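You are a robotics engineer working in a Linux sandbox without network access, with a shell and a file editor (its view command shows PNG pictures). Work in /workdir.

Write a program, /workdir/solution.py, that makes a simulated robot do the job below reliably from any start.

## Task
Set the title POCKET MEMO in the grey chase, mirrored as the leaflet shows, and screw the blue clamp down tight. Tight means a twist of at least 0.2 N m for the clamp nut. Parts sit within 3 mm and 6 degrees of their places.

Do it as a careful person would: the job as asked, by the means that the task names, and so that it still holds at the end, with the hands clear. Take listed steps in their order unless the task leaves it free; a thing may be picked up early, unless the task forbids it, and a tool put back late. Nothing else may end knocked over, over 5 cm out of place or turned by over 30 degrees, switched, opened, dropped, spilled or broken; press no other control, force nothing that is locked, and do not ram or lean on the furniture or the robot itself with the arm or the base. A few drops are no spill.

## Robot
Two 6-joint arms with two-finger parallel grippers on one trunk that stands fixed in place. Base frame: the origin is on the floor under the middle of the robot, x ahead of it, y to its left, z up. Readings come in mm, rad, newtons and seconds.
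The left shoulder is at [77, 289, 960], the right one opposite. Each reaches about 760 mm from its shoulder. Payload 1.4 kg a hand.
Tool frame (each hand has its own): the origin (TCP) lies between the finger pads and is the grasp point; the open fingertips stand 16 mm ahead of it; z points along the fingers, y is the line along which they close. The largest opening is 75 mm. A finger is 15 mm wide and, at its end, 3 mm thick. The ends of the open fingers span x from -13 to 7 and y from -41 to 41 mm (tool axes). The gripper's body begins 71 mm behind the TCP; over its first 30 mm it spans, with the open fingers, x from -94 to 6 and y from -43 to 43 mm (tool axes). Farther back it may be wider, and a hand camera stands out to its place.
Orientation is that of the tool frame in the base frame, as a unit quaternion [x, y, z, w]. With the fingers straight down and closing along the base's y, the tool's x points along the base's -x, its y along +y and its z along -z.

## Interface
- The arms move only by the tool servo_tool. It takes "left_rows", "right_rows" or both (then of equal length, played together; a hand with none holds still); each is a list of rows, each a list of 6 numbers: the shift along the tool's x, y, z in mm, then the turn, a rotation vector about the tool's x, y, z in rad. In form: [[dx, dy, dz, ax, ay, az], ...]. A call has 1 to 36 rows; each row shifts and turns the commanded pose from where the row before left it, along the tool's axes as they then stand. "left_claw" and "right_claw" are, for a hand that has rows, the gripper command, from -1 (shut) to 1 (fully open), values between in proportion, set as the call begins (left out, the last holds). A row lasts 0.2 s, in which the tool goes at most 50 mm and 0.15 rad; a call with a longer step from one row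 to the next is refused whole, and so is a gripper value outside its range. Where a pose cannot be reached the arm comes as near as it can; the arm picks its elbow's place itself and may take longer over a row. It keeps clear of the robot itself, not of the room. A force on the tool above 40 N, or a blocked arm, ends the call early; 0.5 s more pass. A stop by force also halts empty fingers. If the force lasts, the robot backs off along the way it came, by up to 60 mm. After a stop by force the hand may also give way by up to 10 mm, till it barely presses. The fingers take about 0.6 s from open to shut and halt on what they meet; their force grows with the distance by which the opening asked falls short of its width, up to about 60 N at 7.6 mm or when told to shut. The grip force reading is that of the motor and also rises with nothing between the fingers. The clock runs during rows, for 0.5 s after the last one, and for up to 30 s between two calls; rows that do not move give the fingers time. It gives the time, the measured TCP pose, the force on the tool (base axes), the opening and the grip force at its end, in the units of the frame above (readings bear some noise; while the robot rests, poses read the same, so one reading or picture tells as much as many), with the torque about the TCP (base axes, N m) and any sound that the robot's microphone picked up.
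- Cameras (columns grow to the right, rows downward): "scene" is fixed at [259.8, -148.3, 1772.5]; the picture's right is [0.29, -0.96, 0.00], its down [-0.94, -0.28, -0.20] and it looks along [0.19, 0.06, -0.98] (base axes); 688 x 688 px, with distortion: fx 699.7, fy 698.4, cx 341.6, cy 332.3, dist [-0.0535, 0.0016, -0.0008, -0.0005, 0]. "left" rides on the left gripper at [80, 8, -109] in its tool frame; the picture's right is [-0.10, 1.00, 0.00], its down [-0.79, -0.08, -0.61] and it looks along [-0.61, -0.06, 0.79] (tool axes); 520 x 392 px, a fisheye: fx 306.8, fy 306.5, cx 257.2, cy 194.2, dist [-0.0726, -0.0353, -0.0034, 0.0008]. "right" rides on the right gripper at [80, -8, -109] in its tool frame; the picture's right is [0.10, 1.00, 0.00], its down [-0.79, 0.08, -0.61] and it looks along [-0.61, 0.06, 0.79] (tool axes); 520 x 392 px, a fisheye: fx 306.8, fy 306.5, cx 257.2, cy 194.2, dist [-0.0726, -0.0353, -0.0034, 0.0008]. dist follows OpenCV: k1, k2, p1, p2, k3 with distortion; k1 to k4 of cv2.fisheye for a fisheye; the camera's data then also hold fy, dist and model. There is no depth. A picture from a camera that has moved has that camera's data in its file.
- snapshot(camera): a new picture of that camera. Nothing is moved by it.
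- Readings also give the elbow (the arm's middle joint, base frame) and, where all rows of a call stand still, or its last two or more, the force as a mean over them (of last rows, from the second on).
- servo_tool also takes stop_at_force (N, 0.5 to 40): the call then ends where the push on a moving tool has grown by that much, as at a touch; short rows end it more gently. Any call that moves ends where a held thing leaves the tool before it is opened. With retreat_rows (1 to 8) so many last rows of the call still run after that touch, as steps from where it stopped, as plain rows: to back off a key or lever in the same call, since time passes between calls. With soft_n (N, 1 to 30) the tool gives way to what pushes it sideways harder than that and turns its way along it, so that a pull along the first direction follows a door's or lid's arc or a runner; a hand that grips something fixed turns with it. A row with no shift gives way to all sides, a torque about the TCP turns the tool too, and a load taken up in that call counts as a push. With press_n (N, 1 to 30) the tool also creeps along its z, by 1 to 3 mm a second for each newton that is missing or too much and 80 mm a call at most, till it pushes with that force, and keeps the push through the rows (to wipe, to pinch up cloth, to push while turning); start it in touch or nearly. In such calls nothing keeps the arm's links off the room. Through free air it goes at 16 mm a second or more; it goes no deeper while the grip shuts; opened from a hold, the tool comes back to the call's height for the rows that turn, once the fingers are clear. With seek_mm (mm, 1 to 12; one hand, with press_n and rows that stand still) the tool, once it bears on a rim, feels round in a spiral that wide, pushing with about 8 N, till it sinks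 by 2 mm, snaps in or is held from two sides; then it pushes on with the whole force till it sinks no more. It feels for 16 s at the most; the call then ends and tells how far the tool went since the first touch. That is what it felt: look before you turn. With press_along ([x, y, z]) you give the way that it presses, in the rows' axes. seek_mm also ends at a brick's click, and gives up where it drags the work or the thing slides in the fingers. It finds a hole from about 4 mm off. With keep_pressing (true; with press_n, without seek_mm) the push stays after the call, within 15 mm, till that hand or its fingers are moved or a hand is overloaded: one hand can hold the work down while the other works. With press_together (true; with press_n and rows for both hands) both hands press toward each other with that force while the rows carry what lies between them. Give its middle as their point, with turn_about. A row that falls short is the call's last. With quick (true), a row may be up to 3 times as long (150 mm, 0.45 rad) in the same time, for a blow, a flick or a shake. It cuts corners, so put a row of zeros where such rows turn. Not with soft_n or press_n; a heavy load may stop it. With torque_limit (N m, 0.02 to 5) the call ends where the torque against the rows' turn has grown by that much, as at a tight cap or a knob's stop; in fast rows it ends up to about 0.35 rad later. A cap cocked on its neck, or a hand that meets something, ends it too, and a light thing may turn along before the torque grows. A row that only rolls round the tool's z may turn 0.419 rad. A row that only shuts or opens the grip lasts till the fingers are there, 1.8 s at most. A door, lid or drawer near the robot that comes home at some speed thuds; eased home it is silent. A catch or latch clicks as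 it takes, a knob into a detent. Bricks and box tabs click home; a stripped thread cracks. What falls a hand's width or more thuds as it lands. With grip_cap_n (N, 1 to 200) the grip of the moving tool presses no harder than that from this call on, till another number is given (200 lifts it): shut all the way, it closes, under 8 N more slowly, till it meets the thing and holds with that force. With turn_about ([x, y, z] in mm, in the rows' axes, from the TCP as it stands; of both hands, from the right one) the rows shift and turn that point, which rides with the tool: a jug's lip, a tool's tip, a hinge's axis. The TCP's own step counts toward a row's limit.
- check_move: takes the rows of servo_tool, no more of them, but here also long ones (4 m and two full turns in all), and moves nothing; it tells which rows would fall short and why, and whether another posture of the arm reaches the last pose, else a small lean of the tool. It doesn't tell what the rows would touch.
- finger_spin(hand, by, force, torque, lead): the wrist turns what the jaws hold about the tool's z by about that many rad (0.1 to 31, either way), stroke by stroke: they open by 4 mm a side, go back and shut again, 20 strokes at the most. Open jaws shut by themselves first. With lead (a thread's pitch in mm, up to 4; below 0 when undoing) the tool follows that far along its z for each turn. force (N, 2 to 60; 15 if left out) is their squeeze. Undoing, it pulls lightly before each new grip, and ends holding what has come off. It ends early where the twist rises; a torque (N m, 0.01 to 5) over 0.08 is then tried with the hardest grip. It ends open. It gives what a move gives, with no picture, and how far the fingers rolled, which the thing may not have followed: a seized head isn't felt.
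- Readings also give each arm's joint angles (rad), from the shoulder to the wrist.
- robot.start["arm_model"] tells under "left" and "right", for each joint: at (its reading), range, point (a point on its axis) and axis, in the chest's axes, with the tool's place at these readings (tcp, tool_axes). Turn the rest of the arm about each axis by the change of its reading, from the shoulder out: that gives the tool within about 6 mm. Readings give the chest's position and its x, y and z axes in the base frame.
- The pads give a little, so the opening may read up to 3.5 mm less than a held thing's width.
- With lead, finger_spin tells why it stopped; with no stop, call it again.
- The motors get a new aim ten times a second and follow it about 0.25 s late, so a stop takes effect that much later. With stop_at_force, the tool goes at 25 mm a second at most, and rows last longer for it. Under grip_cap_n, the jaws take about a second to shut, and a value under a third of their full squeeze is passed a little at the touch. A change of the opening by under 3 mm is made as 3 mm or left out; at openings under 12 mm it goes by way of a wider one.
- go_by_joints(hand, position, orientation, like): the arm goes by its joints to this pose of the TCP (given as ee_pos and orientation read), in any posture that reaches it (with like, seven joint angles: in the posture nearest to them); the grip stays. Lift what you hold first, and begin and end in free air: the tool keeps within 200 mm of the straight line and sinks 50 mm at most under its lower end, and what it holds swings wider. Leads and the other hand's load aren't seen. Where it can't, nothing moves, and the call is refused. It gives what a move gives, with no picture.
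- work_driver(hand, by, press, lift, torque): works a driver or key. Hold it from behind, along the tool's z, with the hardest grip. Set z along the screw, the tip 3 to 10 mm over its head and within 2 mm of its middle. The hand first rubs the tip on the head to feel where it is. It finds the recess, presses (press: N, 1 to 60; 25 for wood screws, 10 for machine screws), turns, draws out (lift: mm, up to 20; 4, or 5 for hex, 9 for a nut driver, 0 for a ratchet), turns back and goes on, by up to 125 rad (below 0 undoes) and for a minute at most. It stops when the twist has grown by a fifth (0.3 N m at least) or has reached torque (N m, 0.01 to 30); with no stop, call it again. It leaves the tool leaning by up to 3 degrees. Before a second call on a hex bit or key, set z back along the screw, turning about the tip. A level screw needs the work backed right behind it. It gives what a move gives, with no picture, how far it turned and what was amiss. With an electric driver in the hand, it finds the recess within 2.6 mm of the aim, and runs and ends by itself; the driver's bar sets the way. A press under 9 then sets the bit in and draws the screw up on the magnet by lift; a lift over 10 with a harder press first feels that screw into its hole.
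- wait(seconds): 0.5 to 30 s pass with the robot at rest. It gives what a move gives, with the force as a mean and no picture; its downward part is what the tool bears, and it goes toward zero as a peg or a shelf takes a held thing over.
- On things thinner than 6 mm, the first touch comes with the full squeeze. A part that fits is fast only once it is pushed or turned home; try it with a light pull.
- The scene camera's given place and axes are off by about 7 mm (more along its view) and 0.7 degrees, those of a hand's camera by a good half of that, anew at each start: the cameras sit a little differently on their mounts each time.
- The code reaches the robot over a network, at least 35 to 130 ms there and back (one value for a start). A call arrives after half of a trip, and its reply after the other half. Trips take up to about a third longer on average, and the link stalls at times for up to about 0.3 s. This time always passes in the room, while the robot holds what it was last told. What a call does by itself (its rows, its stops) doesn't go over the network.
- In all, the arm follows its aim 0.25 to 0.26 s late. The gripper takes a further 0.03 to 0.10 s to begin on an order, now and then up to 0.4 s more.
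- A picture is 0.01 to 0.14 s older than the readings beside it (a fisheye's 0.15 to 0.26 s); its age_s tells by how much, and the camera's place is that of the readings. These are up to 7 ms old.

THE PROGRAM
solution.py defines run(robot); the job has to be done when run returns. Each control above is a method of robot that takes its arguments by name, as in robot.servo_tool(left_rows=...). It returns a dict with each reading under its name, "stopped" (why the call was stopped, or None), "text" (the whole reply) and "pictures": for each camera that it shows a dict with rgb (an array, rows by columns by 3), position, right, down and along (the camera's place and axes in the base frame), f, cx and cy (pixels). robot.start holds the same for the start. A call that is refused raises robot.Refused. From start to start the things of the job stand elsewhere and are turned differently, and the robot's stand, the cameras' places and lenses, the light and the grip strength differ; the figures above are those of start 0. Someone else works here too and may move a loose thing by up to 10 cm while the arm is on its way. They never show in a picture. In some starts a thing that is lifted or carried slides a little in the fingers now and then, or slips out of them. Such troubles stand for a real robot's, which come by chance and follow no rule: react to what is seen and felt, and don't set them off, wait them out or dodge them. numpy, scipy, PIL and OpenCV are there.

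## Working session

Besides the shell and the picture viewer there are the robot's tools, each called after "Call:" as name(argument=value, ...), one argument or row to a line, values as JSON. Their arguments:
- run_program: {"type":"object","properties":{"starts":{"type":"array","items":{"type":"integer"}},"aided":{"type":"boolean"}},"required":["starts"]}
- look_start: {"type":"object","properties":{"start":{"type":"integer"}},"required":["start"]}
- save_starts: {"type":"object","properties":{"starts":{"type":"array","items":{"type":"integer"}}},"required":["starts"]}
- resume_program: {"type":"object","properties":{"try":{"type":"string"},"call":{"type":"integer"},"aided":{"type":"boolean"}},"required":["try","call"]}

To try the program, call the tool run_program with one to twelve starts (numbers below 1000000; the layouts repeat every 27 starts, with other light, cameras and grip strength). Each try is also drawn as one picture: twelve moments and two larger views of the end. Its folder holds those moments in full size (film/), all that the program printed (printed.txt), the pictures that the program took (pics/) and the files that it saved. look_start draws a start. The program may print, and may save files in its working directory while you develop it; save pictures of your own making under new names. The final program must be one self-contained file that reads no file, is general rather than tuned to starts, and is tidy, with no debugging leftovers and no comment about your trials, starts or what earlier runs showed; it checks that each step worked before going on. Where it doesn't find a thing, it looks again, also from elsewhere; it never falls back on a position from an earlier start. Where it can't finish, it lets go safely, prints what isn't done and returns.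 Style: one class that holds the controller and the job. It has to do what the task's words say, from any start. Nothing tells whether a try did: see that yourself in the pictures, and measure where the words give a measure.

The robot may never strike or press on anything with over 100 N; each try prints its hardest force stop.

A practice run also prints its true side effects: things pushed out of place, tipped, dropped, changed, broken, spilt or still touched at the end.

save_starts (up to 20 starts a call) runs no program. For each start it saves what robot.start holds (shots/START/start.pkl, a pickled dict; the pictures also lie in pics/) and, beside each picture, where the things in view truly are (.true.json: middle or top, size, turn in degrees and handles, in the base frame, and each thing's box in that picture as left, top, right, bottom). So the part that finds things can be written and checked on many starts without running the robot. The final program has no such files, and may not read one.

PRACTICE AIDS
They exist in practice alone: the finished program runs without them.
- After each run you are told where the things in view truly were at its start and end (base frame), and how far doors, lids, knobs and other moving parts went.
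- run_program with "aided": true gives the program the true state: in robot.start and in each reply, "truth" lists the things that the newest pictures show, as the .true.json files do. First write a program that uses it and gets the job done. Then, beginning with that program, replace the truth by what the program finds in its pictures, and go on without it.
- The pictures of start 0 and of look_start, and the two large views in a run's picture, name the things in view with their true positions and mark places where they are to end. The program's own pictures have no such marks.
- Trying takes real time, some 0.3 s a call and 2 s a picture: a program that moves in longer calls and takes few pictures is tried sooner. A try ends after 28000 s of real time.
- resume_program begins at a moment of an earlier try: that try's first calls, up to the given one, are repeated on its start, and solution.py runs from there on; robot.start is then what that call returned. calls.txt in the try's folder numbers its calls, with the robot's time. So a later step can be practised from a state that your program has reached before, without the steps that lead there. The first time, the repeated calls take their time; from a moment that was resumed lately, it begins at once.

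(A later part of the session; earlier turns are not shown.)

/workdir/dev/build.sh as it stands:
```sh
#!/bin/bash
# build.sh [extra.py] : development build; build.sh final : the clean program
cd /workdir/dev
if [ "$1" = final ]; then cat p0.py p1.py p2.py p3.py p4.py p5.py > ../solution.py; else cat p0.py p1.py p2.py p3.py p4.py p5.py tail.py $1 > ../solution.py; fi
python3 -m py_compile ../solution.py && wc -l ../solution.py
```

```bash
cd /workdir/dev; sed -n 1,400p p5.py
```

```text
# ---------------------------------------------------------------- the controller and the job

WEIGHT = dict(chase=13.5, clamp=.8, nut=.4, spacer=.2)    # N; a letter weighs as the nut does
HOLES = dict(clamp=np.array([HOLE[0], 0, CLAMP[1, 0, 2]]), nut=-Z * NUT_HEIGHT / 2)
MOUTH = -9.            # where a block's leading face comes down: beside the outer rail, short of the middle one
THREAD = 6.            # how far the nut has to run down
LIGHT_GRIP, TIGHT = 10, .36    # N, N m; the torque allows for the friction that is read with it
OUTER_LOOKS = ((-8, 570, 860, 25, 0), (-8, 520, 860, 15, 0), (-8, 450, 860, 5, 0), (-8, 380, 880, -5, 0),
               (-8, 270, 880, -10, 0), (0, 400, 860, 0, -85))    # swing, reach, height, pitch and roll
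INNER_LOOKS = ((40, 270, 880, -10, 0), (38, 380, 880, -5, 0), (35, 450, 860, 5, 0), (32, 520, 860, 15, 0),
               (27, 570, 860, 25, 0), (20, 480, 850, 0, 85))
ATTEMPTS = 30
PARK, DRAWN_IN = (-25, 300, 900, 0, 0), (0, 330, 900, 0, 0)


def posture(hand, swing, out, height, pitch, roll):
    """The joints for a tool this far out, with swing and roll counted inward, in degrees."""
    swing, roll = -SIDE[hand] * radians([swing, roll])
    place = SHOULDER[hand] + about(Z, swing) @ (out, 0, 0)
    return inverse(hand, frame(tool_axes(swing + roll, radians(pitch)), [*place[:2], height]))


def eased(count):
    return (1 - np.cos(pi * np.arange(1, count + 1) / count)) / 2


def ramped(rows):
    """Shares of a way that takes so many rows at full speed, with a start and an end at less."""
    count = int(rows) + 3
    speeds = np.minimum(np.minimum(np.arange(1, count + 1), np.arange(count, 0, -1)), 3)
    return np.cumsum(speeds) / speeds.sum()


def paced(hand, waypoints, pace):
    """Joints for each row of a smooth move through the waypoints, at up to pace mm a row."""
    fine = np.vstack([np.linspace(a, b, 20, endpoint=False) for a, b in zip(waypoints, waypoints[1:])] + [waypoints[-1]])
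    steps = between(forward(hand, fine[:-1]), forward(hand, fine[1:]))
    rows = np.r_[0, np.cumsum(np.maximum(norm(steps[:, :3], axis=1) / pace, norm(steps[:, 3:], axis=1) / .0031 / pace))]
    return np.stack([np.interp(ramped(rows[-1]) * rows[-1], rows, joint) for joint in fine.T], 1)


def sits(thing, seat):
    """Whether a part is in this seat; the nut may still be high on its thread."""
    misses = between(seat, thing.pose @ twins(thing))
    height = THREAD + 2 if thing.kind == 'nut' else 2.5
    return ((norm(misses[:, :2], axis=1) < 3) & (abs(misses[:, 2]) < height) & (norm(misses[:, 3:], axis=1) < .15)).any()


def require(condition, trouble):
    if not condition:
        raise RuntimeError(trouble)


class Typesetter:
    """Drives the two soft arms by what their cameras see, and does the job with them."""

    def __init__(self, robot):
        self.robot = robot
        self.arms = [Record(hand=hand, errors=0 * ERRORS, learnt=0 * ERRORS, doubt=ERRORS, green=None, q=None,
                            play=0 * PLAY, leads=np.outer([-1, 1], FRICTION + PLAY), load=0., held=None) for hand in SIDE]
        self.things, self.phantoms, self.vain_grips, self.surveys = [], [], [], 0
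        self.chase = self.ground = self.setter = self.last_held = None
        self.stud = STUD
        model_chase([])
        self.note(robot.start)
        for arm in self.arms:
            arm.command, arm.parked = arm.q, False
            arm.mount = arm.given = inv(forward(arm.hand, arm.q)) @ self.camera_pose(robot.start['pictures'][arm.hand])

    # ------------------------------------------------------------ moving

    def note(self, reply):
        for arm in self.arms:
            R = Rotation.from_quat(reply[arm.hand + '_orientation']).as_matrix()
            q = inverse(arm.hand, frame(R, reply[arm.hand + '_ee_pos']))
            if arm.q is not None:
                arm.play = np.clip(arm.play + q - arm.q, -PLAY, PLAY)
            arm.q, arm.opening = q, reply[arm.hand + '_grip_width']

    def call(self, name, **arguments):
        reply = getattr(self.robot, name)(**arguments)
        self.note(reply)
        return reply

    def tool(self, arm):
        return true_tool(arm.hand, arm.q - arm.play, arm.errors)

    def anchor(self, arm):
        """Gives the arm its command outright, as the sum of many rows drifts."""
        pose = forward(arm.hand, arm.command)
        with suppress(self.robot.Refused):
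            self.call('go_by_joints', hand=arm.hand, position=pose[:3, 3].tolist(),
                      orientation=Rotation.from_matrix(pose[:3, :3]).as_quat().tolist())

    def resync(self):
        """Makes the commanded poses known again after a stop, by sending the arms to where they are."""
        for arm in sorted(self.arms, key=lambda arm: arm.load):
            arm.load *= arm.opening > 3
            arm.command = np.clip(arm.q + self.sag(arm, arm.q) * arm.load, LOWEST, HIGHEST)
            self.anchor(arm)

    def sag(self, arm, q):
        """How far each newton in the hand pulls the joints off their command."""
        return jacobian(arm.hand, q)[2] / STIFFNESS

    def commands(self, arm, path, loads=None):
        """The commands that draw the joints along the path against their friction and the load."""
        path = np.vstack([arm.q - arm.play, path])
        loads = np.r_[arm.load, np.full(len(path) - 1, arm.load) if loads is None else loads]
        sags = [self.sag(arm, q) * load if load else 0 for q, load in zip(path, loads)]
        lead, commands = np.clip((arm.command - path[0] - sags[0]) / drag(path[0]), *arm.leads), []
        for i, q in enumerate(path):
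            ahead = path[i:] - path[max(i - 1, 0)]
            way = ahead[(abs(ahead) > 1.2e-3).argmax(0), range(6)]
            lead = np.where(abs(way) > 1.2e-3, np.where(way > 0, arm.leads[1], arm.leads[0]), lead)
            commands.append(q + lead * drag(q) + sags[i])
        arm.load = loads[-1]
        return np.clip(commands + LAG * np.diff(path, axis=0, append=path[-1:]), LOWEST, HIGHEST)

    def play(self, plans, opening=None, **manner):
        """Runs the arms' commands together, a row each; a row that is too long is split."""
        count = max(len(commands) for _, commands in plans)
        table = np.stack([np.vstack([arm.command, commands] + [commands[-1]] * (count - len(commands)))
                          for arm, commands in plans], 1)
        while True:
            poses = np.stack([forward(arm.hand, table[:, i]) for i, (arm, _) in enumerate(plans)], 1)
            rows = between(np.eye(4), inv(poses[:-1]) @ poses[1:])
            long = np.flatnonzero(((norm(rows[..., :3], axis=2) > 49) | (norm(rows[..., 3:], axis=2) > .148)).any(1))
            if not len(long):
                break
            table = np.insert(table, long + 1, (table[long] + table[long + 1]) / 2, 0)
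        for start in range(0, len(rows), 36):
            orders = {arm.hand + '_rows': rows[start:start + 36, i].tolist() for i, (arm, _) in enumerate(plans)}
            if opening is not None:
                orders.update({arm.hand + '_claw': min(opening / 37.5 - 1, 1) for arm, _ in plans})
            reply = self.call('servo_tool', **orders, **manner)
            for i, (arm, _) in enumerate(plans):
                arm.command = table[min(start + 36, len(rows)), i]
            astray = any(abs(arm.command - arm.q).max() > .3 + arm.load / 40 for arm, _ in plans)
            if reply['stopped'] or astray or 'out of reach' in reply['text']:
                self.resync()
                require('torque_limit' in manner and reply['stopped'], reply['stopped'] or 'an arm has not followed its way')
                break
        return reply

    def set_fingers(self, arm, opening, force=200):
        self.play([(arm, [arm.command] * (1 if force == 200 else 4))], opening, grip_cap_n=force)

    def glide(self, arm, *goals, pace=9., early=1, free=True):
        """Moves the tool in straight lines, or with all but the height made good early."""
        before, poses = arm.q, []
        for start, goal in zip((self.tool(arm),) + goals, goals):
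            step = between(start, goal)
            shares = eased(int(max(norm(step[:3]) / pace, norm(step[3:]) / .07)) + 2)[:, None]
            poses += list(nudged(start, (1 - (1 - shares) ** [early, early, 1, early, early, early]) * step))
        path = solve(arm, np.array(poses))
        require(leeway(path[-1]) > min(leeway(before), 0) - .03, 'a place is out of reach')
        self.play([(arm, self.commands(arm, np.vstack([path, path[-1]])))])
        if free and arm.load < 1:
            self.learn_leads(arm, arm.q - before, path[-1] - path[len(path) // 2])

    def learn_leads(self, arm, moved, late):
        """Notes how far the joints that have slid through free air trail their commands."""
        trail = (arm.command - arm.q + arm.play - self.sag(arm, arm.q) * arm.load) / drag(arm.q) * np.sign(moved)
        for joint in np.flatnonzero((abs(moved) > FRICTION) & (moved * late > 0)):
            cell = int(moved[joint] > 0), joint
            lead = np.clip(trail[joint], .2 * FRICTION[joint], 1.7 * FRICTION[joint]) * np.sign(moved[joint])
            arm.leads[cell] += .4 * (lead - arm.leads[cell])

    def press(self, arm, point, force):
        """Pushes for a moment at a point of what the arm holds, without turning it."""
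        wrench = np.r_[force, np.cross(point - self.tool(arm)[:3, 3], force)]
        give = wrench @ jacobian(arm.hand, arm.q) / STIFFNESS
        self.play([(arm, arm.command + np.outer([.25, .5, .75, 1, 1, 1, .5, 0], give))])

    def lift(self, arm, height, **manner):
        self.glide(arm, shifted(self.tool(arm), height * Z), **manner)

    def weigh(self, arm, load):
        """Takes a load up or lets it down, staying in place."""
        loads = np.linspace(arm.load, load, int(abs(load - arm.load) / 2.5) + 2)[1:]
        self.play([(arm, self.commands(arm, np.tile(arm.q - arm.play, (len(loads), 1)), loads))])

    def route(self, arm, goal):
        """Waypoints to the goal's joints, drawn in and up as far as the things between require."""
        ends = np.array([arm.q - arm.play, goal])
        drawn = np.where([1, 0, 0, 0, 0, 1], ends, posture(arm.hand, *DRAWN_IN))
        if self.ground is None:
            return ends
        heights, points = self.heights(arm.held), hand_points(arm.opening + 10, 0)
        if arm.held:
            points = np.vstack([points, carry(arm.carried, SHAPES[arm.held.kind].points)])
        for share in (0, .2, .4, .7, 1):
            waypoints = np.vstack([ends[0], ends + share * (drawn - ends), ends[1]])
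            path = paced(arm.hand, waypoints, 10)
            poses = true_tool(arm.hand, path, arm.errors)
            away = np.minimum(*(norm(between(poses[end], poses) * (1, 1, 1, 90, 90, 90), axis=1) for end in (0, -1)))
            rooms = room(heights, shifted(poses, -np.minimum(away / 3, 12)[:, None] * Z), points)
            if (rooms >= np.clip(away / 8 - 1, 0, 3.5)).all() and clearance(path).min() > min(clearance(ends).min(), 20) - 5:
                break
        return waypoints

    def swing(self, goals, opening=None):
        """Sends arms to new joints at speed."""
        self.play([(arm, self.commands(arm, paced(arm.hand, self.route(arm, q), 40))) for arm, q in goals], opening)
        for arm, _ in goals:
            arm.parked = False

    def park(self, arms):
        arms = [arm for arm in arms if not arm.parked]
        if arms:
            self.swing([(arm, posture(arm.hand, *PARK)) for arm in arms])
        for arm in arms:
            arm.parked = True

    def travel(self, arm, goal, opening=None):
        self.park([other for other in self.arms if other is not arm])
        q = solve(arm, goal)
        require(leeway(q) > -.03, 'a place is out of reach')
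        self.swing([(arm, q)], opening)
        self.anchor(arm)

    # ------------------------------------------------------------ seeing

    @staticmethod
    def camera_pose(picture):
        axes = np.array([picture['right'], picture['down'], picture['along']]).T
        return frame(Rotation.from_matrix(axes).as_matrix(), picture['position'])

    def rest(self):
        """Waits until the arms stand still, as a picture is older than the readings."""
        for _ in range(5):
            before = [self.tool(arm) for arm in self.arms]
            self.call('wait', seconds=.5)
            if max(norm(between(pose, self.tool(arm))[:3]) for pose, arm in zip(before, self.arms)) < 1:
                break

    def snap(self, arm):
        picture = self.robot.snapshot(camera=arm.hand)['pictures'][arm.hand]
        view = Record(arm=arm, rgb=picture['rgb'], tone=toned(picture['rgb']), field=None, ground=None, slack=0 * SLACK,
                      focal=np.array([picture['f'], picture['fy']]), centre=np.array([picture['cx'], picture['cy']]),
                      dist=picture['dist'], q=inverse(arm.hand, self.camera_pose(picture) @ inv(arm.given)) - arm.play)
        self.develop(view)
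        return view

    @staticmethod
    def develop(view):
        aim(view)
        view.tool = view.pose @ inv(view.arm.mount)
        view.free = free_pixels(view, view.tool, view.arm.opening, 3)

    def look(self, arm):
        self.rest()
        view = self.snap(arm)
        view.ground = self.ground
        return view

    def heights(self, *without):
        return relief(self.ground, [thing for thing in self.things if all(thing is not other for other in without)])

    def survey(self):
        """Looks over the whole table with both hands, each time from other places, and finds all anew."""
        views, change = [], np.array([5, -22, 0, 0, 8]) * (0, 1, .5, 1.5)[self.surveys % 4]
        self.surveys += 1
        self.park(self.arms if self.ground else [])
        near = self.inspect() if self.last_held and self.setter else []
        for looks in zip(OUTER_LOOKS + INNER_LOOKS, INNER_LOOKS + OUTER_LOOKS):
            self.swing([(arm, posture(arm.hand, *(look + change))) for arm, look in zip(self.arms, looks)], 75)
            self.rest()
            views += [self.snap(arm) for arm in self.arms]
        for arm in self.arms:
            own = [view for view in views if view.arm is arm]
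            if arm.mount is arm.given:
                mount = fit_mount(own, arm.given)
                require(mount is not None, "the fingers can't be made out")
                arm.mount = mount
            for view in own:
                self.develop(view)
            arm.green = table_hue(own)
        letters = calibrate(views, TABLE + np.array([0, BOARD] + [FLOOR] * bool(self.seated())))
        if self.ground is None:
            require(len(letters) > 3, 'too few letters are in sight')
            for arm in self.arms:
                arm.learnt, arm.doubt = arm.errors.copy(), ERRORS / 30
        self.find_all(views, near)

    def inspect(self):
        """Near views of the chase, in which a part that has got lost there would show."""
        views = []
        for along, roll in ((-35, 0), (-15, .8), (-15, -.8)):
            tool = levelled(self.chase.pose) @ frame(tool_axes(pi + roll), (along, 0, 70))
            if leeway(solve(self.setter, tool)) > .03:
                self.travel(self.setter, tool, 75)
                views.append(self.look(self.setter))
        self.park(self.arms)
        return views

    def find_all(self, views, near):
        hues, odd, seen = overview(views)
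        seated, known = self.seated(), [thing for thing in self.things[1:] if thing.known and thing.seat is None]
        boards, chase = find_boards(views, hues), find_chase(views, hues, 14 if seated else 0)
        if self.chase:
            again = search(in_sight(views, self.chase.pose[:3, 3], 4), 'chase', self.chase.pose, level_shifts(8, (-1.5, 0)), radians(4))
            chase = chase if chase and chase.score > again.score + .1 else again
        require(chase and chase.score > (.18 if self.chase else .25), 'the chase is not in sight')
        self.chase = part(chase)
        self.things = [self.chase] + seated
        self.move_seated()
        self.ground = chart(hues, seen, boards, self.things)
        if not any(thing.kind == 'clamp' for thing in seated):
            clamp = find_clamp(views, hues, self.ground, [thing.pose[:2, 3] for thing in known if thing.kind == 'clamp'])
            self.things += [part(clamp)] if clamp and clamp.score > .25 else []
            self.ground = chart(hues, seen, boards, self.things)
        for view in views:
            view.ground = self.ground
        fits = find_pieces(views, odd, self.ground, self.things)
        for thing in (thing for thing in known if thing.kind != 'clamp'):
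            fit = search(in_sight(views, thing.pose[:3, 3], 5), thing.kind, thing.pose, level_shifts(4), 0, self.things)
            fits.append(Record(kind=fit.kind, pose=fit.pose, nick=thing.nick, score=2 * fit.score))
        if near and self.last_held.kind not in HANDLES:
            for view in near:
                fit = search([view], 'chase', self.chase.pose, sidelong_shifts(view, self.chase.pose[:3, 3], 6), radians(2))
                view.pose = self.chase.pose @ inv(fit.pose) @ view.pose
                for thing in self.things[1:]:
                    hide(view, thing)
            fits += find_strays(near, self.last_held.kind, self.ground, self.things)
        self.things = take_stock(fits, self.things, self.phantoms)
        self.ground = chart(hues, seen, boards, self.things)

    def seated(self):
        return [thing for thing in self.things if thing.seat is not None]

    def move_seated(self):
        for thing in self.seated():
            thing.pose = self.chase.pose @ thing.seat

    def note_seat(self, thing):
        pose = inv(self.chase.pose) @ thing.pose
        thing.seat = frame(p=pose[:3, 3])
        if thing.kind == 'clamp':
            self.stud = np.r_[carry(pose, HOLE)[:2], STUD[2]]
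        model_chase(self.seated())

    def track(self, view, thing, reach=7, turn=radians(10), least=.36):
        """Finds a part again in a near view, about where it should be."""
        guess, others = thing.pose, around([other for other in self.things if other is not thing and other.seat is None], thing.pose)
        if not leans(guess) and thing.seat is None:
            levels = np.zeros(1) if thing is self.chase else levels_near(self.ground, guess[:3, 3])
            settled = rested(thing.kind, levelled(guess), TABLE + levels)
            guess = settled if abs(settled[2, 3] - guess[2, 3]) < 5 else guess
        fit = search([view], thing.kind, guess, sidelong_shifts(view, guess[:3, 3], reach), turn * (thing.kind != 'nut'), others)
        found = fit.score * min(fit.count / 42, 1) ** .5 > (.27 if thing is self.chase else least)
        if thing.kind in GLYPHS and facing(view, fit.pose, Z * TYPE_HEIGHT / 2, Z) > 1.1:
            scores = read_face([view], fit.pose)[0]
            own = scores[list(GLYPHS).index(thing.kind), 0]
            if scores.max() > max(own + .1, .8):
                named = name_block([view], fit, others)
                thing.kind, thing.pose, thing.known = named.kind, named.pose, True
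                require(False, f'a block turns out to be {thing.kind}')
            found |= own > .7
        thing.known = found
        self.phantoms += [] if found else [(thing.kind, thing.pose)]
        require(found, f'the {thing.kind} is not where it was')
        thing.pose = fit.pose
        if thing is self.chase:
            self.move_seated()
        return fit

    def check_grip(self, view):
        """Sees how the part sits between the fingers."""
        arm, thing, axes = view.arm, view.arm.held, view.tool[:3, :3]
        require(abs(arm.opening - arm.width + 1.3) < 3, f'the {thing.kind} has slipped out of the fingers')
        spread = np.kron(np.eye(2), axes) @ np.diag([1, .4, 1.5, *radians([.5, 2, .5])])
        guess = view.tool @ arm.carried
        shifts = grid(span(4, 1), span(1, 1), span(7, 1)).reshape(-1, 3)
        turns = span(radians(24), radians(4))
        support, count = sweep([view], thing.kind, guess, turns, shifts @ axes.T, axis=axes[:, 1])
        merit = support / (count + 10) - .002 * (shifts ** 2 @ (2, 1, .5)) - .5 * turns[:, None] ** 2
        turn, shift = np.unravel_index(merit.argmax(), merit.shape)
        fit = refine([view], thing.kind, nudged(guess, np.r_[axes @ shifts[shift], turns[turn] * axes[:, 1]]), spread)
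        if fit.score > .35:
            arm.carried = inv(view.tool) @ fit.pose
        thing.pose = view.tool @ arm.carried
        return fit

    # ------------------------------------------------------------ taking and putting

    def take(self, grip, thing):
        """Comes down on a part, correcting by sight, and shuts the fingers on it."""
        arm, planned, seen = grip.arm, thing.pose, thing.pose
        self.vain_grips.append(grip.tool)
        self.travel(arm, shifted(grip.tool, HOVER * Z), grip.opening)
        down, tolerance = False, np.array([3, 4.5, 2.2] if thing.kind == 'clamp' else [2, 3, 2.2])
        for attempt in range(7):
            view = self.look(arm)
            thing.pose = seen
            if not down or edges_in_view(view, thing.kind, seen, around(self.things, seen))[0].sum() > 25:
                self.track(view, thing, *((6, radians(10), .28) if attempt else (10,)))
```

```bash
cd /workdir/dev; sed -n 401,800p p5.py
```

```text
            seen, change = seen if down else thing.pose, between(planned, thing.pose) * (1, 1, 1, 0, 0, 1)
            goal = nudged(planned, change) @ inv(planned) @ grip.tool
            miss = between(view.tool, goal)
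            if down and (abs(miss[:3] @ goal[:3, :3]) < tolerance).all() and abs(miss[5]) < .06:
                break
            if down:
                tolerance += (.5, .5, .2)
                self.lift(arm, 28 + miss[2])
            down = down or attempt > 1 or (norm(miss[:2]) < 6 and abs(miss[5]) < .15)
            self.glide(arm, goal if down else shifted(goal, HOVER * Z), early=3)
        else:
            require(False, f"the hand doesn't get to the {thing.kind}")
        arm.carried = inv(view.tool) @ goal @ grip.carried
        arm.carried[1, 3] = grip.carried[1, 3]
        arm.carried[:3, :3] = grip.carried[:3, :3]
        self.last_held, thing.known = thing, False
        self.set_fingers(arm, 0)
        require(abs(arm.opening - grip.width + 1.3) < (5.5 if thing.kind == 'block' else 3.3),
                f'the fingers have missed the {thing.kind}')
        arm.held, arm.grip, arm.width = thing, grip, arm.opening + 1.3
        self.vain_grips.pop()

    def holds(self, thing, heights):
        """Both arms' grips on a part, the best first."""
        holds = [grip for arm in self.arms for grip in grips(arm, thing, heights, self.vain_grips)]
        return sorted(holds, key=lambda grip: grip.cost)

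    def pick(self, grip, thing):
        self.take(grip, thing)
        grip.arm.load = WEIGHT.get(thing.kind, WEIGHT['nut'])
        self.lift(grip.arm, HOVER)
        self.check_grip(self.look(grip.arm))

    def release(self, arm, gap=11):
        """Opens the fingers a little and draws the hand up."""
        self.weigh(arm, 0)
        arm.held.pose, arm.held = self.tool(arm) @ arm.carried, None
        self.set_fingers(arm, arm.width + gap)
        self.lift(arm, HOVER)

    def put(self, arm, tool):
        """Sets what the arm holds down on the table."""
        thing = arm.held
        self.travel(arm, shifted(tool, HOVER * Z))
        self.check_grip(self.look(arm))
        for depth in (1, 3):
            self.glide(arm, shifted(tool, (TABLE - depth - extent(thing.kind, tool @ arm.carried)[0]) * Z), free=False)
            if extent(thing.kind, self.tool(arm) @ arm.carried)[0] < TABLE + 2:
                break
        self.leave(arm, 9, radians(20))

    def leave(self, arm, reach, turn):
        """Lets go of what stands on the table, and sees where it has come to rest."""
        thing = arm.held
        self.release(arm)
        thing.pose = rested(thing.kind, levelled(thing.pose), [TABLE])
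        self.track(self.look(arm), thing, reach, turn)

    def spots(self, thing, heights, keep_out=False):
        near = SHOULDER[self.setter.hand][:2] + (280, -100 * SIDE[self.setter.hand])
        return free_spots(thing.kind, self.ground, heights, covered([self.chase], 12) | keep_out, near)

    def plan_staging(self, thing, keep_out):
        """The best grip on a part with the place to put it; None if no hand gets at it."""
        heights, best = self.heights(thing), None
        spots = self.spots(thing, heights, keep_out)
        for grip in self.holds(thing, heights):
            if best and grip.cost > best.total - 1.5:
                break
            place = set_down(grip, thing, spots, heights, self.setter, self.vain_grips)
            if place and (not best or grip.cost + place.cost < best.total):
                best = Record(thing=thing, grip=grip, place=place, total=grip.cost + place.cost, keep_out=keep_out)
        return best

    def stage(self, thing, keep_out=False):
        """Brings a part nearer to standing upright, in the open, and turned as the setter needs it, or makes room for that."""
        plan = self.plan_staging(thing, keep_out)
        for other in around(self.things[1:], thing.pose, 180):
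            movable = other.seat is None and other.kind not in ('R', 'F', 'block')
            if not plan and movable and self.holds(thing, self.heights(thing, other)):
                plan = self.plan_staging(other, keep_out | covered([thing, other], 50))
        self.phantoms += [] if plan else [(thing.kind, thing.pose)]
        require(plan, f'no hand gets at the {thing.kind}')
        self.pick(plan.grip, plan.thing)
        self.put_aside(plan.grip.arm, plan.place.tool, plan.keep_out)

    def put_aside(self, arm, fallback, keep_out=False):
        heights, arm.grip.carried = self.heights(arm.held), arm.carried
        place = set_down(arm.grip, arm.held, self.spots(arm.held, heights, keep_out), heights, self.setter, self.vain_grips)
        self.put(arm, place.tool if place else fallback)

    # ------------------------------------------------------------ the chase

    def site_chase(self):
        """Brings the chase to where one arm reaches all of it well."""
        for _ in range(12):
            self.setter = min(self.arms, key=lambda arm: awkwardness(arm, self.chase.pose))
            if awkwardness(self.setter, self.chase.pose) < 2.5 + self.surveys / 2 + 8 * bool(self.seated()):
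                return
            heights, pieces = self.heights(self.chase), [thing for thing in self.things[1:] if thing.seat is None]
            holds = self.holds(self.chase, heights)
            way = haul(holds, self.chase, sites(self.arms, self.ground, pieces), heights)
            if not way and self.seated():
                return
            way = way or tug(holds, self.chase, self.ground, pieces)
            require(way, "the chase can't be brought within reach")
            self.setter = min(self.arms, key=lambda arm: awkwardness(arm, way.end))
            if way.blockers:
                self.stage(way.blockers[0], footprint(way.end, CHASE[0], 22))
            else:
                self.move_chase(way)
        require(False, "the chase doesn't come to its place")

    def hoist(self, arm, tool):
        """Raises the chase until the tool is at this pose, and learns its weight by the arm's sag."""
        for _ in range(3):
            self.glide(arm, tool, pace=6)
            lack = tool[2, 3] - self.tool(arm)[2, 3]
            arm.load += lack / (self.sag(arm, arm.q) ** 2 @ STIFFNESS)
            require(7 < arm.load < 22, "the chase doesn't come up")
            if lack < 4:
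                break

    def move_chase(self, way):
        """Carries the chase, or draws it over the table with half of its weight in the hand."""
        arm, tools = way.grip.arm, shifted(way.tools, way.lift * Z)
        self.take(way.grip, self.chase)
        self.weigh(arm, WEIGHT['chase'] * (1 if way.lift else .5))
        if way.lift:
            self.hoist(arm, tools[0])
        self.play([(arm, self.commands(arm, paced(arm.hand, np.vstack([arm.q - arm.play, solve(arm, tools[1:])]), 18 if way.lift else 6)))])
        self.glide(arm, way.tools[-1], pace=5)
        self.leave(arm, 14, radians(7))

    # ------------------------------------------------------------ setting

    def fetch(self, kind):
        """Gets a part of this kind into the setter's hand, held for setting."""
        for _ in range(9):
            fitting = [thing for thing in self.things if thing.kind == kind and thing.seat is None]
            if not fitting and kind in GLYPHS:
                unread = [thing for thing in self.things if thing.kind == 'block']
                require(unread, f'no {kind} is in sight')
                self.identify(unread[0])
                continue
            require(fitting, f'no {kind} is in sight')
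            options = [(thing, *setting_grips(self.setter, thing, thing.pose[None], self.heights(thing), self.vain_grips))
                       for thing in fitting]
            thing, (tool,), (cost,) = min(options, key=lambda option: self.bother(option[0], option[2][0]))
            if kind == 'O' and thing.pose[2, 2] > .9 and not thing.nick and self.find_nick(thing):
                continue
            if cost > 1.6:
                self.stage(thing)
                continue
            width, carried = setting_width(kind), inv(setting_grip(kind))
            thing.pose = tool @ carried
            self.pick(Record(arm=self.setter, tool=tool, opening=width + 16, width=width, carried=carried, pitch=0), thing)
            return thing
        require(False, f"the {kind} doesn't come to hand")

    def bother(self, thing, cost):
        """How much work a part is likely to make; one that lies on the chase has to go anyway."""
        far = min(norm(thing.pose[:2, 3] - place[:2]) for place in SHOULDER.values())
        return min(cost, 3) + 2 * (abs(thing.pose[2, 2]) < .7) + far / 400 - 9 * over(self.chase, thing.pose[:3, 3])

    def peek(self, point, yaws):
        """A near view of a point, looking along one of the yaws as nearly as an arm can; None if none gets there."""
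        yaw, turn, pitch, height = grid(yaws, span(1.6, .2), radians(np.arange(0, 41, 10)), [35, 50]).reshape(-1, 4).T
        R = tool_axes(yaw + turn, pitch)
        tools = frame(R, point + R @ (-15, 0, 0) + height[:, None] * Z)
        rooms = room(self.heights(), shifted(tools, -8 * Z), hand_points(75, 75))
        costs = [unease(leeway(solve(arm, tools)), rooms) + 2 * turn ** 2 + 3 * (pitch - .4) ** 2 + height / 50 for arm in self.arms]
        arm, best = np.unravel_index(np.argmin(costs), np.shape(costs))
        if not np.isfinite(costs[arm][best]):
            return None
        self.travel(self.arms[arm], tools[best], 75)
        return self.look(self.arms[arm])

    def identify(self, thing):
        """Reads the letter on a block that doesn't stand upright, or else turns the block up."""
        letters = [letter for letter in GLYPHS if sum(other.kind == letter for other in self.things) < STOCK[letter]]
        for _ in range(2):
            face = thing.pose[:3, 2]
            view = self.peek(thing.pose[:3, 3], [heading(-face)])
            if not view:
                break
            named = name_block([view], self.track(view, thing), around(self.things, thing.pose), letters)
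            thing.kind, thing.pose = named.kind, named.pose
            if named.kind != 'block':
                return
            if face @ thing.pose[:3, 2] > 0 or abs(face[2]) > .7:
                break
        self.stage(thing)

    def find_nick(self, thing):
        """Tells which way round a standing O is, from the groove in one of its sides."""
        for swerve in (0, .4, -.4):
            view = self.peek(thing.pose[:3, 3], heading(thing.pose[:3, 1]) + swerve + np.array([0, pi]))
            if not view:
                return False
            self.track(view, thing)
            side = np.sign(carry(inv(thing.pose), view.pose[:3, 3])[1])
            thing.nick += side * np.clip((.1 - nick_depth(view, thing.pose, side)) / .1, -1.5, 1.5)
            if abs(thing.nick) >= 1:
                break
        thing.pose, thing.nick = thing.pose @ frame(ROLLS[0 if thing.nick > 0 else 2]), 1
        return True

    def sight(self, arm):
        """Sees the part in the hand and the chase in one picture, and returns the part's pose in the chase."""
        view = self.look(arm)
        self.check_grip(view)
        hide(view, arm.held)
        self.track(view, self.chase, 5, radians(2))
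        return inv(self.chase.pose) @ arm.held.pose

    def steer(self, arm, *places, pace=5, early=1, free=False):
        """Takes the part in the hand through these places in the chase, and tells what it lacks to the last."""
        self.glide(arm, *(self.chase.pose @ frame(p=place) @ inv(arm.carried) for place in places), pace=pace, early=early, free=free)
        return places[-1] - (inv(self.chase.pose) @ self.tool(arm) @ arm.carried)[:3, 3]

    def hover(self, arm, place, tolerance):
        """Brings the part in the hand over a place in the chase."""
        above = np.add(place, 32 * Z)
        tool = self.chase.pose @ frame(p=above) @ inv(arm.carried)
        if norm(between(self.tool(arm), tool)[:3]) > 15:
            self.travel(arm, tool)
        for _ in range(4):
            miss = between(self.sight(arm), frame(p=above))
            if norm(miss[:2]) < tolerance and abs(miss[5]) < .07:
                return
            self.steer(arm, above, pace=9, free=True)
        require(False, f"the {arm.held.kind} doesn't come over the chase")

    def slide_in(self, arm, home):
        """Lowers a block before its slot's mouth, leans it on the outer rail and slides it home along that."""
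        kind, outward = arm.held.kind, np.sign(home[1]) * Y
        mouth = np.array([MOUTH - WIDTH[kind] / 2, home[1], home[2] + 4])
        self.hover(arm, mouth - 4 * outward, 6)
        for lean in (3.5, 5, 2.5):
            require(self.steer(arm, mouth - 4 * outward, pace=7, early=3)[2] > -6, f'the {kind} stands on something')
            lack = self.steer(arm, mouth + lean * outward, mouth + lean * outward + 18 * X, pace=4)[0]
            if lack < 7 or self.sight(arm)[0, 3] > mouth[0] + 8:
                break
            self.steer(arm, mouth - 4 * outward + 25 * Z)
            self.sight(arm)
        else:
            require(False, f"the {kind} doesn't go into its slot")
        self.steer(arm, home + 3 * X + 2 * Z)
        self.press(arm, carry(self.chase.pose, home), 5 * self.chase.pose[:3, 0])
        self.steer(arm, home + X)

    def thread(self, arm):
        """Puts the hole of the held part over the stud; the clamp comes down a little clear of the rows."""
        hole = HOLES[arm.held.kind]
        wanted = self.stud - hole + 3 * Z - 2 * X * (arm.held.kind == 'clamp')
        for attempt in range(9):
            self.hover(arm, wanted, 6)
            self.steer(arm, wanted, pace=7, early=3, free=True)
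            miss = self.sight(arm)[:3, 3] - wanted
            if norm(miss[:2]) < 1.6 + .3 * attempt:
                self.call('servo_tool', **{arm.hand + '_rows': [[0] * 6] * 2}, press_n=4, seek_mm=5)
                self.resync()
                miss = carry(self.sight(arm), hole) - self.stud
                if norm(miss[:2]) < 3 and miss[2] < -2:
                    return
            self.lift(arm, 30)
        require(False, f"the {arm.held.kind} doesn't go over the stud")

    def fill(self, kind, seat):
        """Sets a part in its seat, unless one has come to stand there, and sees that it stays."""
        arm = self.setter
        for thing in self.things[1:]:
            if thing.seat is None and over(self.chase, thing.pose[:3, 3]):
                if thing.kind == kind and sits(thing, self.chase.pose @ seat):
                    return self.note_seat(thing)
                while thing.kind != kind and over(self.chase, thing.pose[:3, 3]):
                    self.stage(thing)
        thing = self.fetch(kind)
        if kind in HOLES:
            self.thread(arm)
            self.steer(arm, seat[:3, 3] + (4 if kind == 'nut' else -2) * Z, pace=3)
        else:
            self.slide_in(arm, seat[:3, 3])
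        self.release(arm, 8)
        self.confirm(thing, shifted(seat, THREAD * Z * (kind == 'nut')))

    def on_stud(self, rolls, tips):
        """Tool poses about the stud, with the fingertips at these heights in the chase."""
        return on_stud(self.setter, carry(self.chase.pose, self.stud * (1, 1, 0)) + np.multiply.outer(tips, Z), rolls)

    def twist(self, arm, roll, tips, pace):
        """Rolls the hand about the stud and returns the torque that it meets."""
        start = between(self.on_stud(0, 0), self.tool(arm))[[5, 2]]
        shares = np.r_[ramped(abs(roll - start[0]) / pace), 1]
        path = solve(arm, self.on_stud(*(start + np.outer(shares, (roll, tips) - start)).T))
        return self.play([(arm, self.commands(arm, path))], torque_limit=.6)[arm.hand + '_torque'][2]

    def grip_nut(self, arm, force):
        self.set_fingers(arm, 0, force)
        require(abs(arm.opening - 2 * NUT_RADIUS) < 3, 'the fingers have missed the nut')

    def screw_down(self, seat):
        """Runs the nut down in strokes, with a grip so light that it slips at the end, then tightens it."""
        arm, nut = self.setter, next(thing for thing in self.seated() if thing.kind == 'nut')
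        self.travel(arm, shifted(self.on_stud(STROKE_END, KNURL), HOVER * Z), 40)
        self.confirm(nut, nut.seat)
        self.glide(arm, self.on_stud(STROKE_END, KNURL), early=3)
        for stroke in range(24):
            self.anchor(arm)
            self.track(self.look(arm), self.chase, 4, radians(3))
            self.grip_nut(arm, LIGHT_GRIP)
            self.twist(arm, -STROKE_END + .5 * (stroke > 7), KNURL - 1.5, .11)
            tight = (stroke > 7 or arm.opening < NUT_RADIUS) and self.tighten(arm)
            self.set_fingers(arm, 40)
            if tight:
                self.lift(arm, HOVER)
                self.confirm(nut, seat)
                return require(nut.seat[2, 3] < seat[2, 3] + 3, 'the nut has stuck on its way down')
            self.twist(arm, STROKE_END, KNURL, .13)
        require(False, "the nut doesn't get tight")

    def tighten(self, arm):
        """Turns the nut a little farther with the full grip, and tells whether it has got tight."""
        if arm.opening < NUT_RADIUS:
            self.set_fingers(arm, 40)
            self.twist(arm, .5 - STROKE_END, KNURL - 1.5, .13)
        self.grip_nut(arm, 200)
        torques = []
        for roll in np.linspace(.42, 0, 7) - STROKE_END:
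            torques.append(self.twist(arm, roll, KNURL - 1.5, .04))
            if min(torques[-2:]) > TIGHT and len(torques) > 1:
                return True
        return False

    def confirm(self, thing, seat):
        """Sees that a part stands in its seat, and notes how."""
        view = self.look(self.setter)
        self.track(view, self.chase, 5, radians(2))
        thing.seat, thing.pose = seat, self.chase.pose @ seat
        try:
            self.track(view, thing, 4, radians(5), .25)
            require(sits(thing, self.chase.pose @ seat), f'the {thing.kind} is not in its seat')
        except RuntimeError:
            thing.seat = None
            raise
        self.note_seat(thing)

    # ------------------------------------------------------------ the job

    def recover(self):
        """Puts down what the hands still hold and draws them up."""
        self.resync()
        for arm in self.arms:
            if arm.held and arm.opening < arm.width - 5:
                arm.held, arm.load = None, 0
            if arm.held is self.chase is not None:
                self.glide(arm, shifted(self.tool(arm), (TABLE + FLOOR - (self.tool(arm) @ arm.carried)[2, 3]) * Z), pace=5)
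                self.release(arm)
            if self.tool(arm)[2, 3] < TABLE + 70:
                if not arm.held:
                    self.set_fingers(arm, arm.opening + 8)
                self.glide(arm, shifted(self.tool(arm), (max(25 - clearance(arm.q), 0), 0, HOVER)), free=False)
            if arm.held:
                self.put_aside(arm, arm.grip.tool)

    def work(self):
        """Does the job; after any trouble it frees the hands, finds all anew and goes on from what is done."""
        order = list(seats())
        for _ in range(ATTEMPTS):
            try:
                self.recover()
                self.survey()
                self.site_chase()
                for kind, seat in order[len(self.seated()):]:
                    self.fill(kind, seat)
                self.screw_down(order[-1][1])
                print('The title is set and the clamp is tight.')
                break
            except Exception as trouble:
                print('Looking again:', trouble)
        else:
            print('Not done:', ', '.join([f'setting the {kind}' for kind, _ in order[len(self.seated()):]] + ['tightening the nut']))
        self.withdraw()

    def withdraw(self):
        """Leaves the hands empty and clear of the work."""
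        for _ in range(3):
            try:
                self.recover()
                return self.park(self.arms)
            except Exception as trouble:
                print('The hands are not clear yet:', trouble)


def run(robot):
    Typesetter(robot).work()
```

```bash
cd /workdir/dev; cat tsurvey.py | head -50; ls /workdir/runs | tail -30; ./build.sh
```

```text
"""re-runs the finders on logged first surveys: tsurvey.py run..."""
from rv import *
import time
def kind_of(u):
    w=u['name'].split();return w[1].upper() if w[0]=='letter' else w[1]
for name in sys.argv[1:]:
    t0=time.time()
    d=glob.glob('/workdir/runs/'+name)[-1]
    if os.path.exists(d+'/ov.pkl') and int(name[:3])<16: V,_,tr,_=pickle.load(open(d+'/ov.pkl','rb'))
    else:
        V=Run(d).survey(0)[0];tr=list({(u['name'],tuple(u['centre'])):u for v in V for u in v.truth if 'centre' in u and u['name'].split()[0] in('letter','type','line','clamp') and 'board' not in u['name']}.values())
    for v in V: v.ground=None
    model_chase([]);s=Typesetter.__new__(Typesetter);s.things,s.chase,s.phantoms=[],None,[];s.find_all(V,[]);out=''
    for t in s.things:
        c=[u for u in tr if norm(np.array(u['centre'][:2])-t.pose[:2,3])<10]
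        if not c: out+=' ?%s%s'%(t.kind,t.pose[:2,3].round());continue
        u=c[0];tr=[x for x in tr if x not in c];up=np.degrees(np.arccos(t.pose[2,2]));dy=wrapped(np.degrees(heading(t.pose[:3,0]))-u['yaw'],180 if t.kind in('O','spacer') else 360)
        if t.kind!=kind_of(u) or abs(up-u['tilt'])>10 or (u['tilt']<5 and t.kind!='nut' and abs(dy)>6): out+=' [%s t%d->%s t%d]'%(kind_of(u),u['tilt'],t.kind,up)
    print(name,'%.0fs'%(time.time()-t0),len(s.things),out,'MISS',[kind_of(u) for u in tr],flush=True)
029_start12
029_start15
029_start22
029_start25
029_start3
029_start6
029_start7
030_start19
031_start10
031_start12
031_start17
031_start22
031_start24
031_start25
031_start26
031_start4
031_start5
031_start7
032_start1
032_start13
032_start14
032_start16
032_start18
032_start2
032_start20
032_start21
032_start22
032_start4
032_start8
032_start9
2197 ../solution.py
```

```bash
cd /workdir/dev; timeout 560 python3 tsurvey.py 032_start20 031_start22 031_start25 2>&1 | tail -60
```

```text
032_start20 22s 17  MISS []
031_start22 18s 17  [P t90->block t89] MISS []
031_start25 19s 17  [T t90->block t89] [E t90->block t89] MISS []
```

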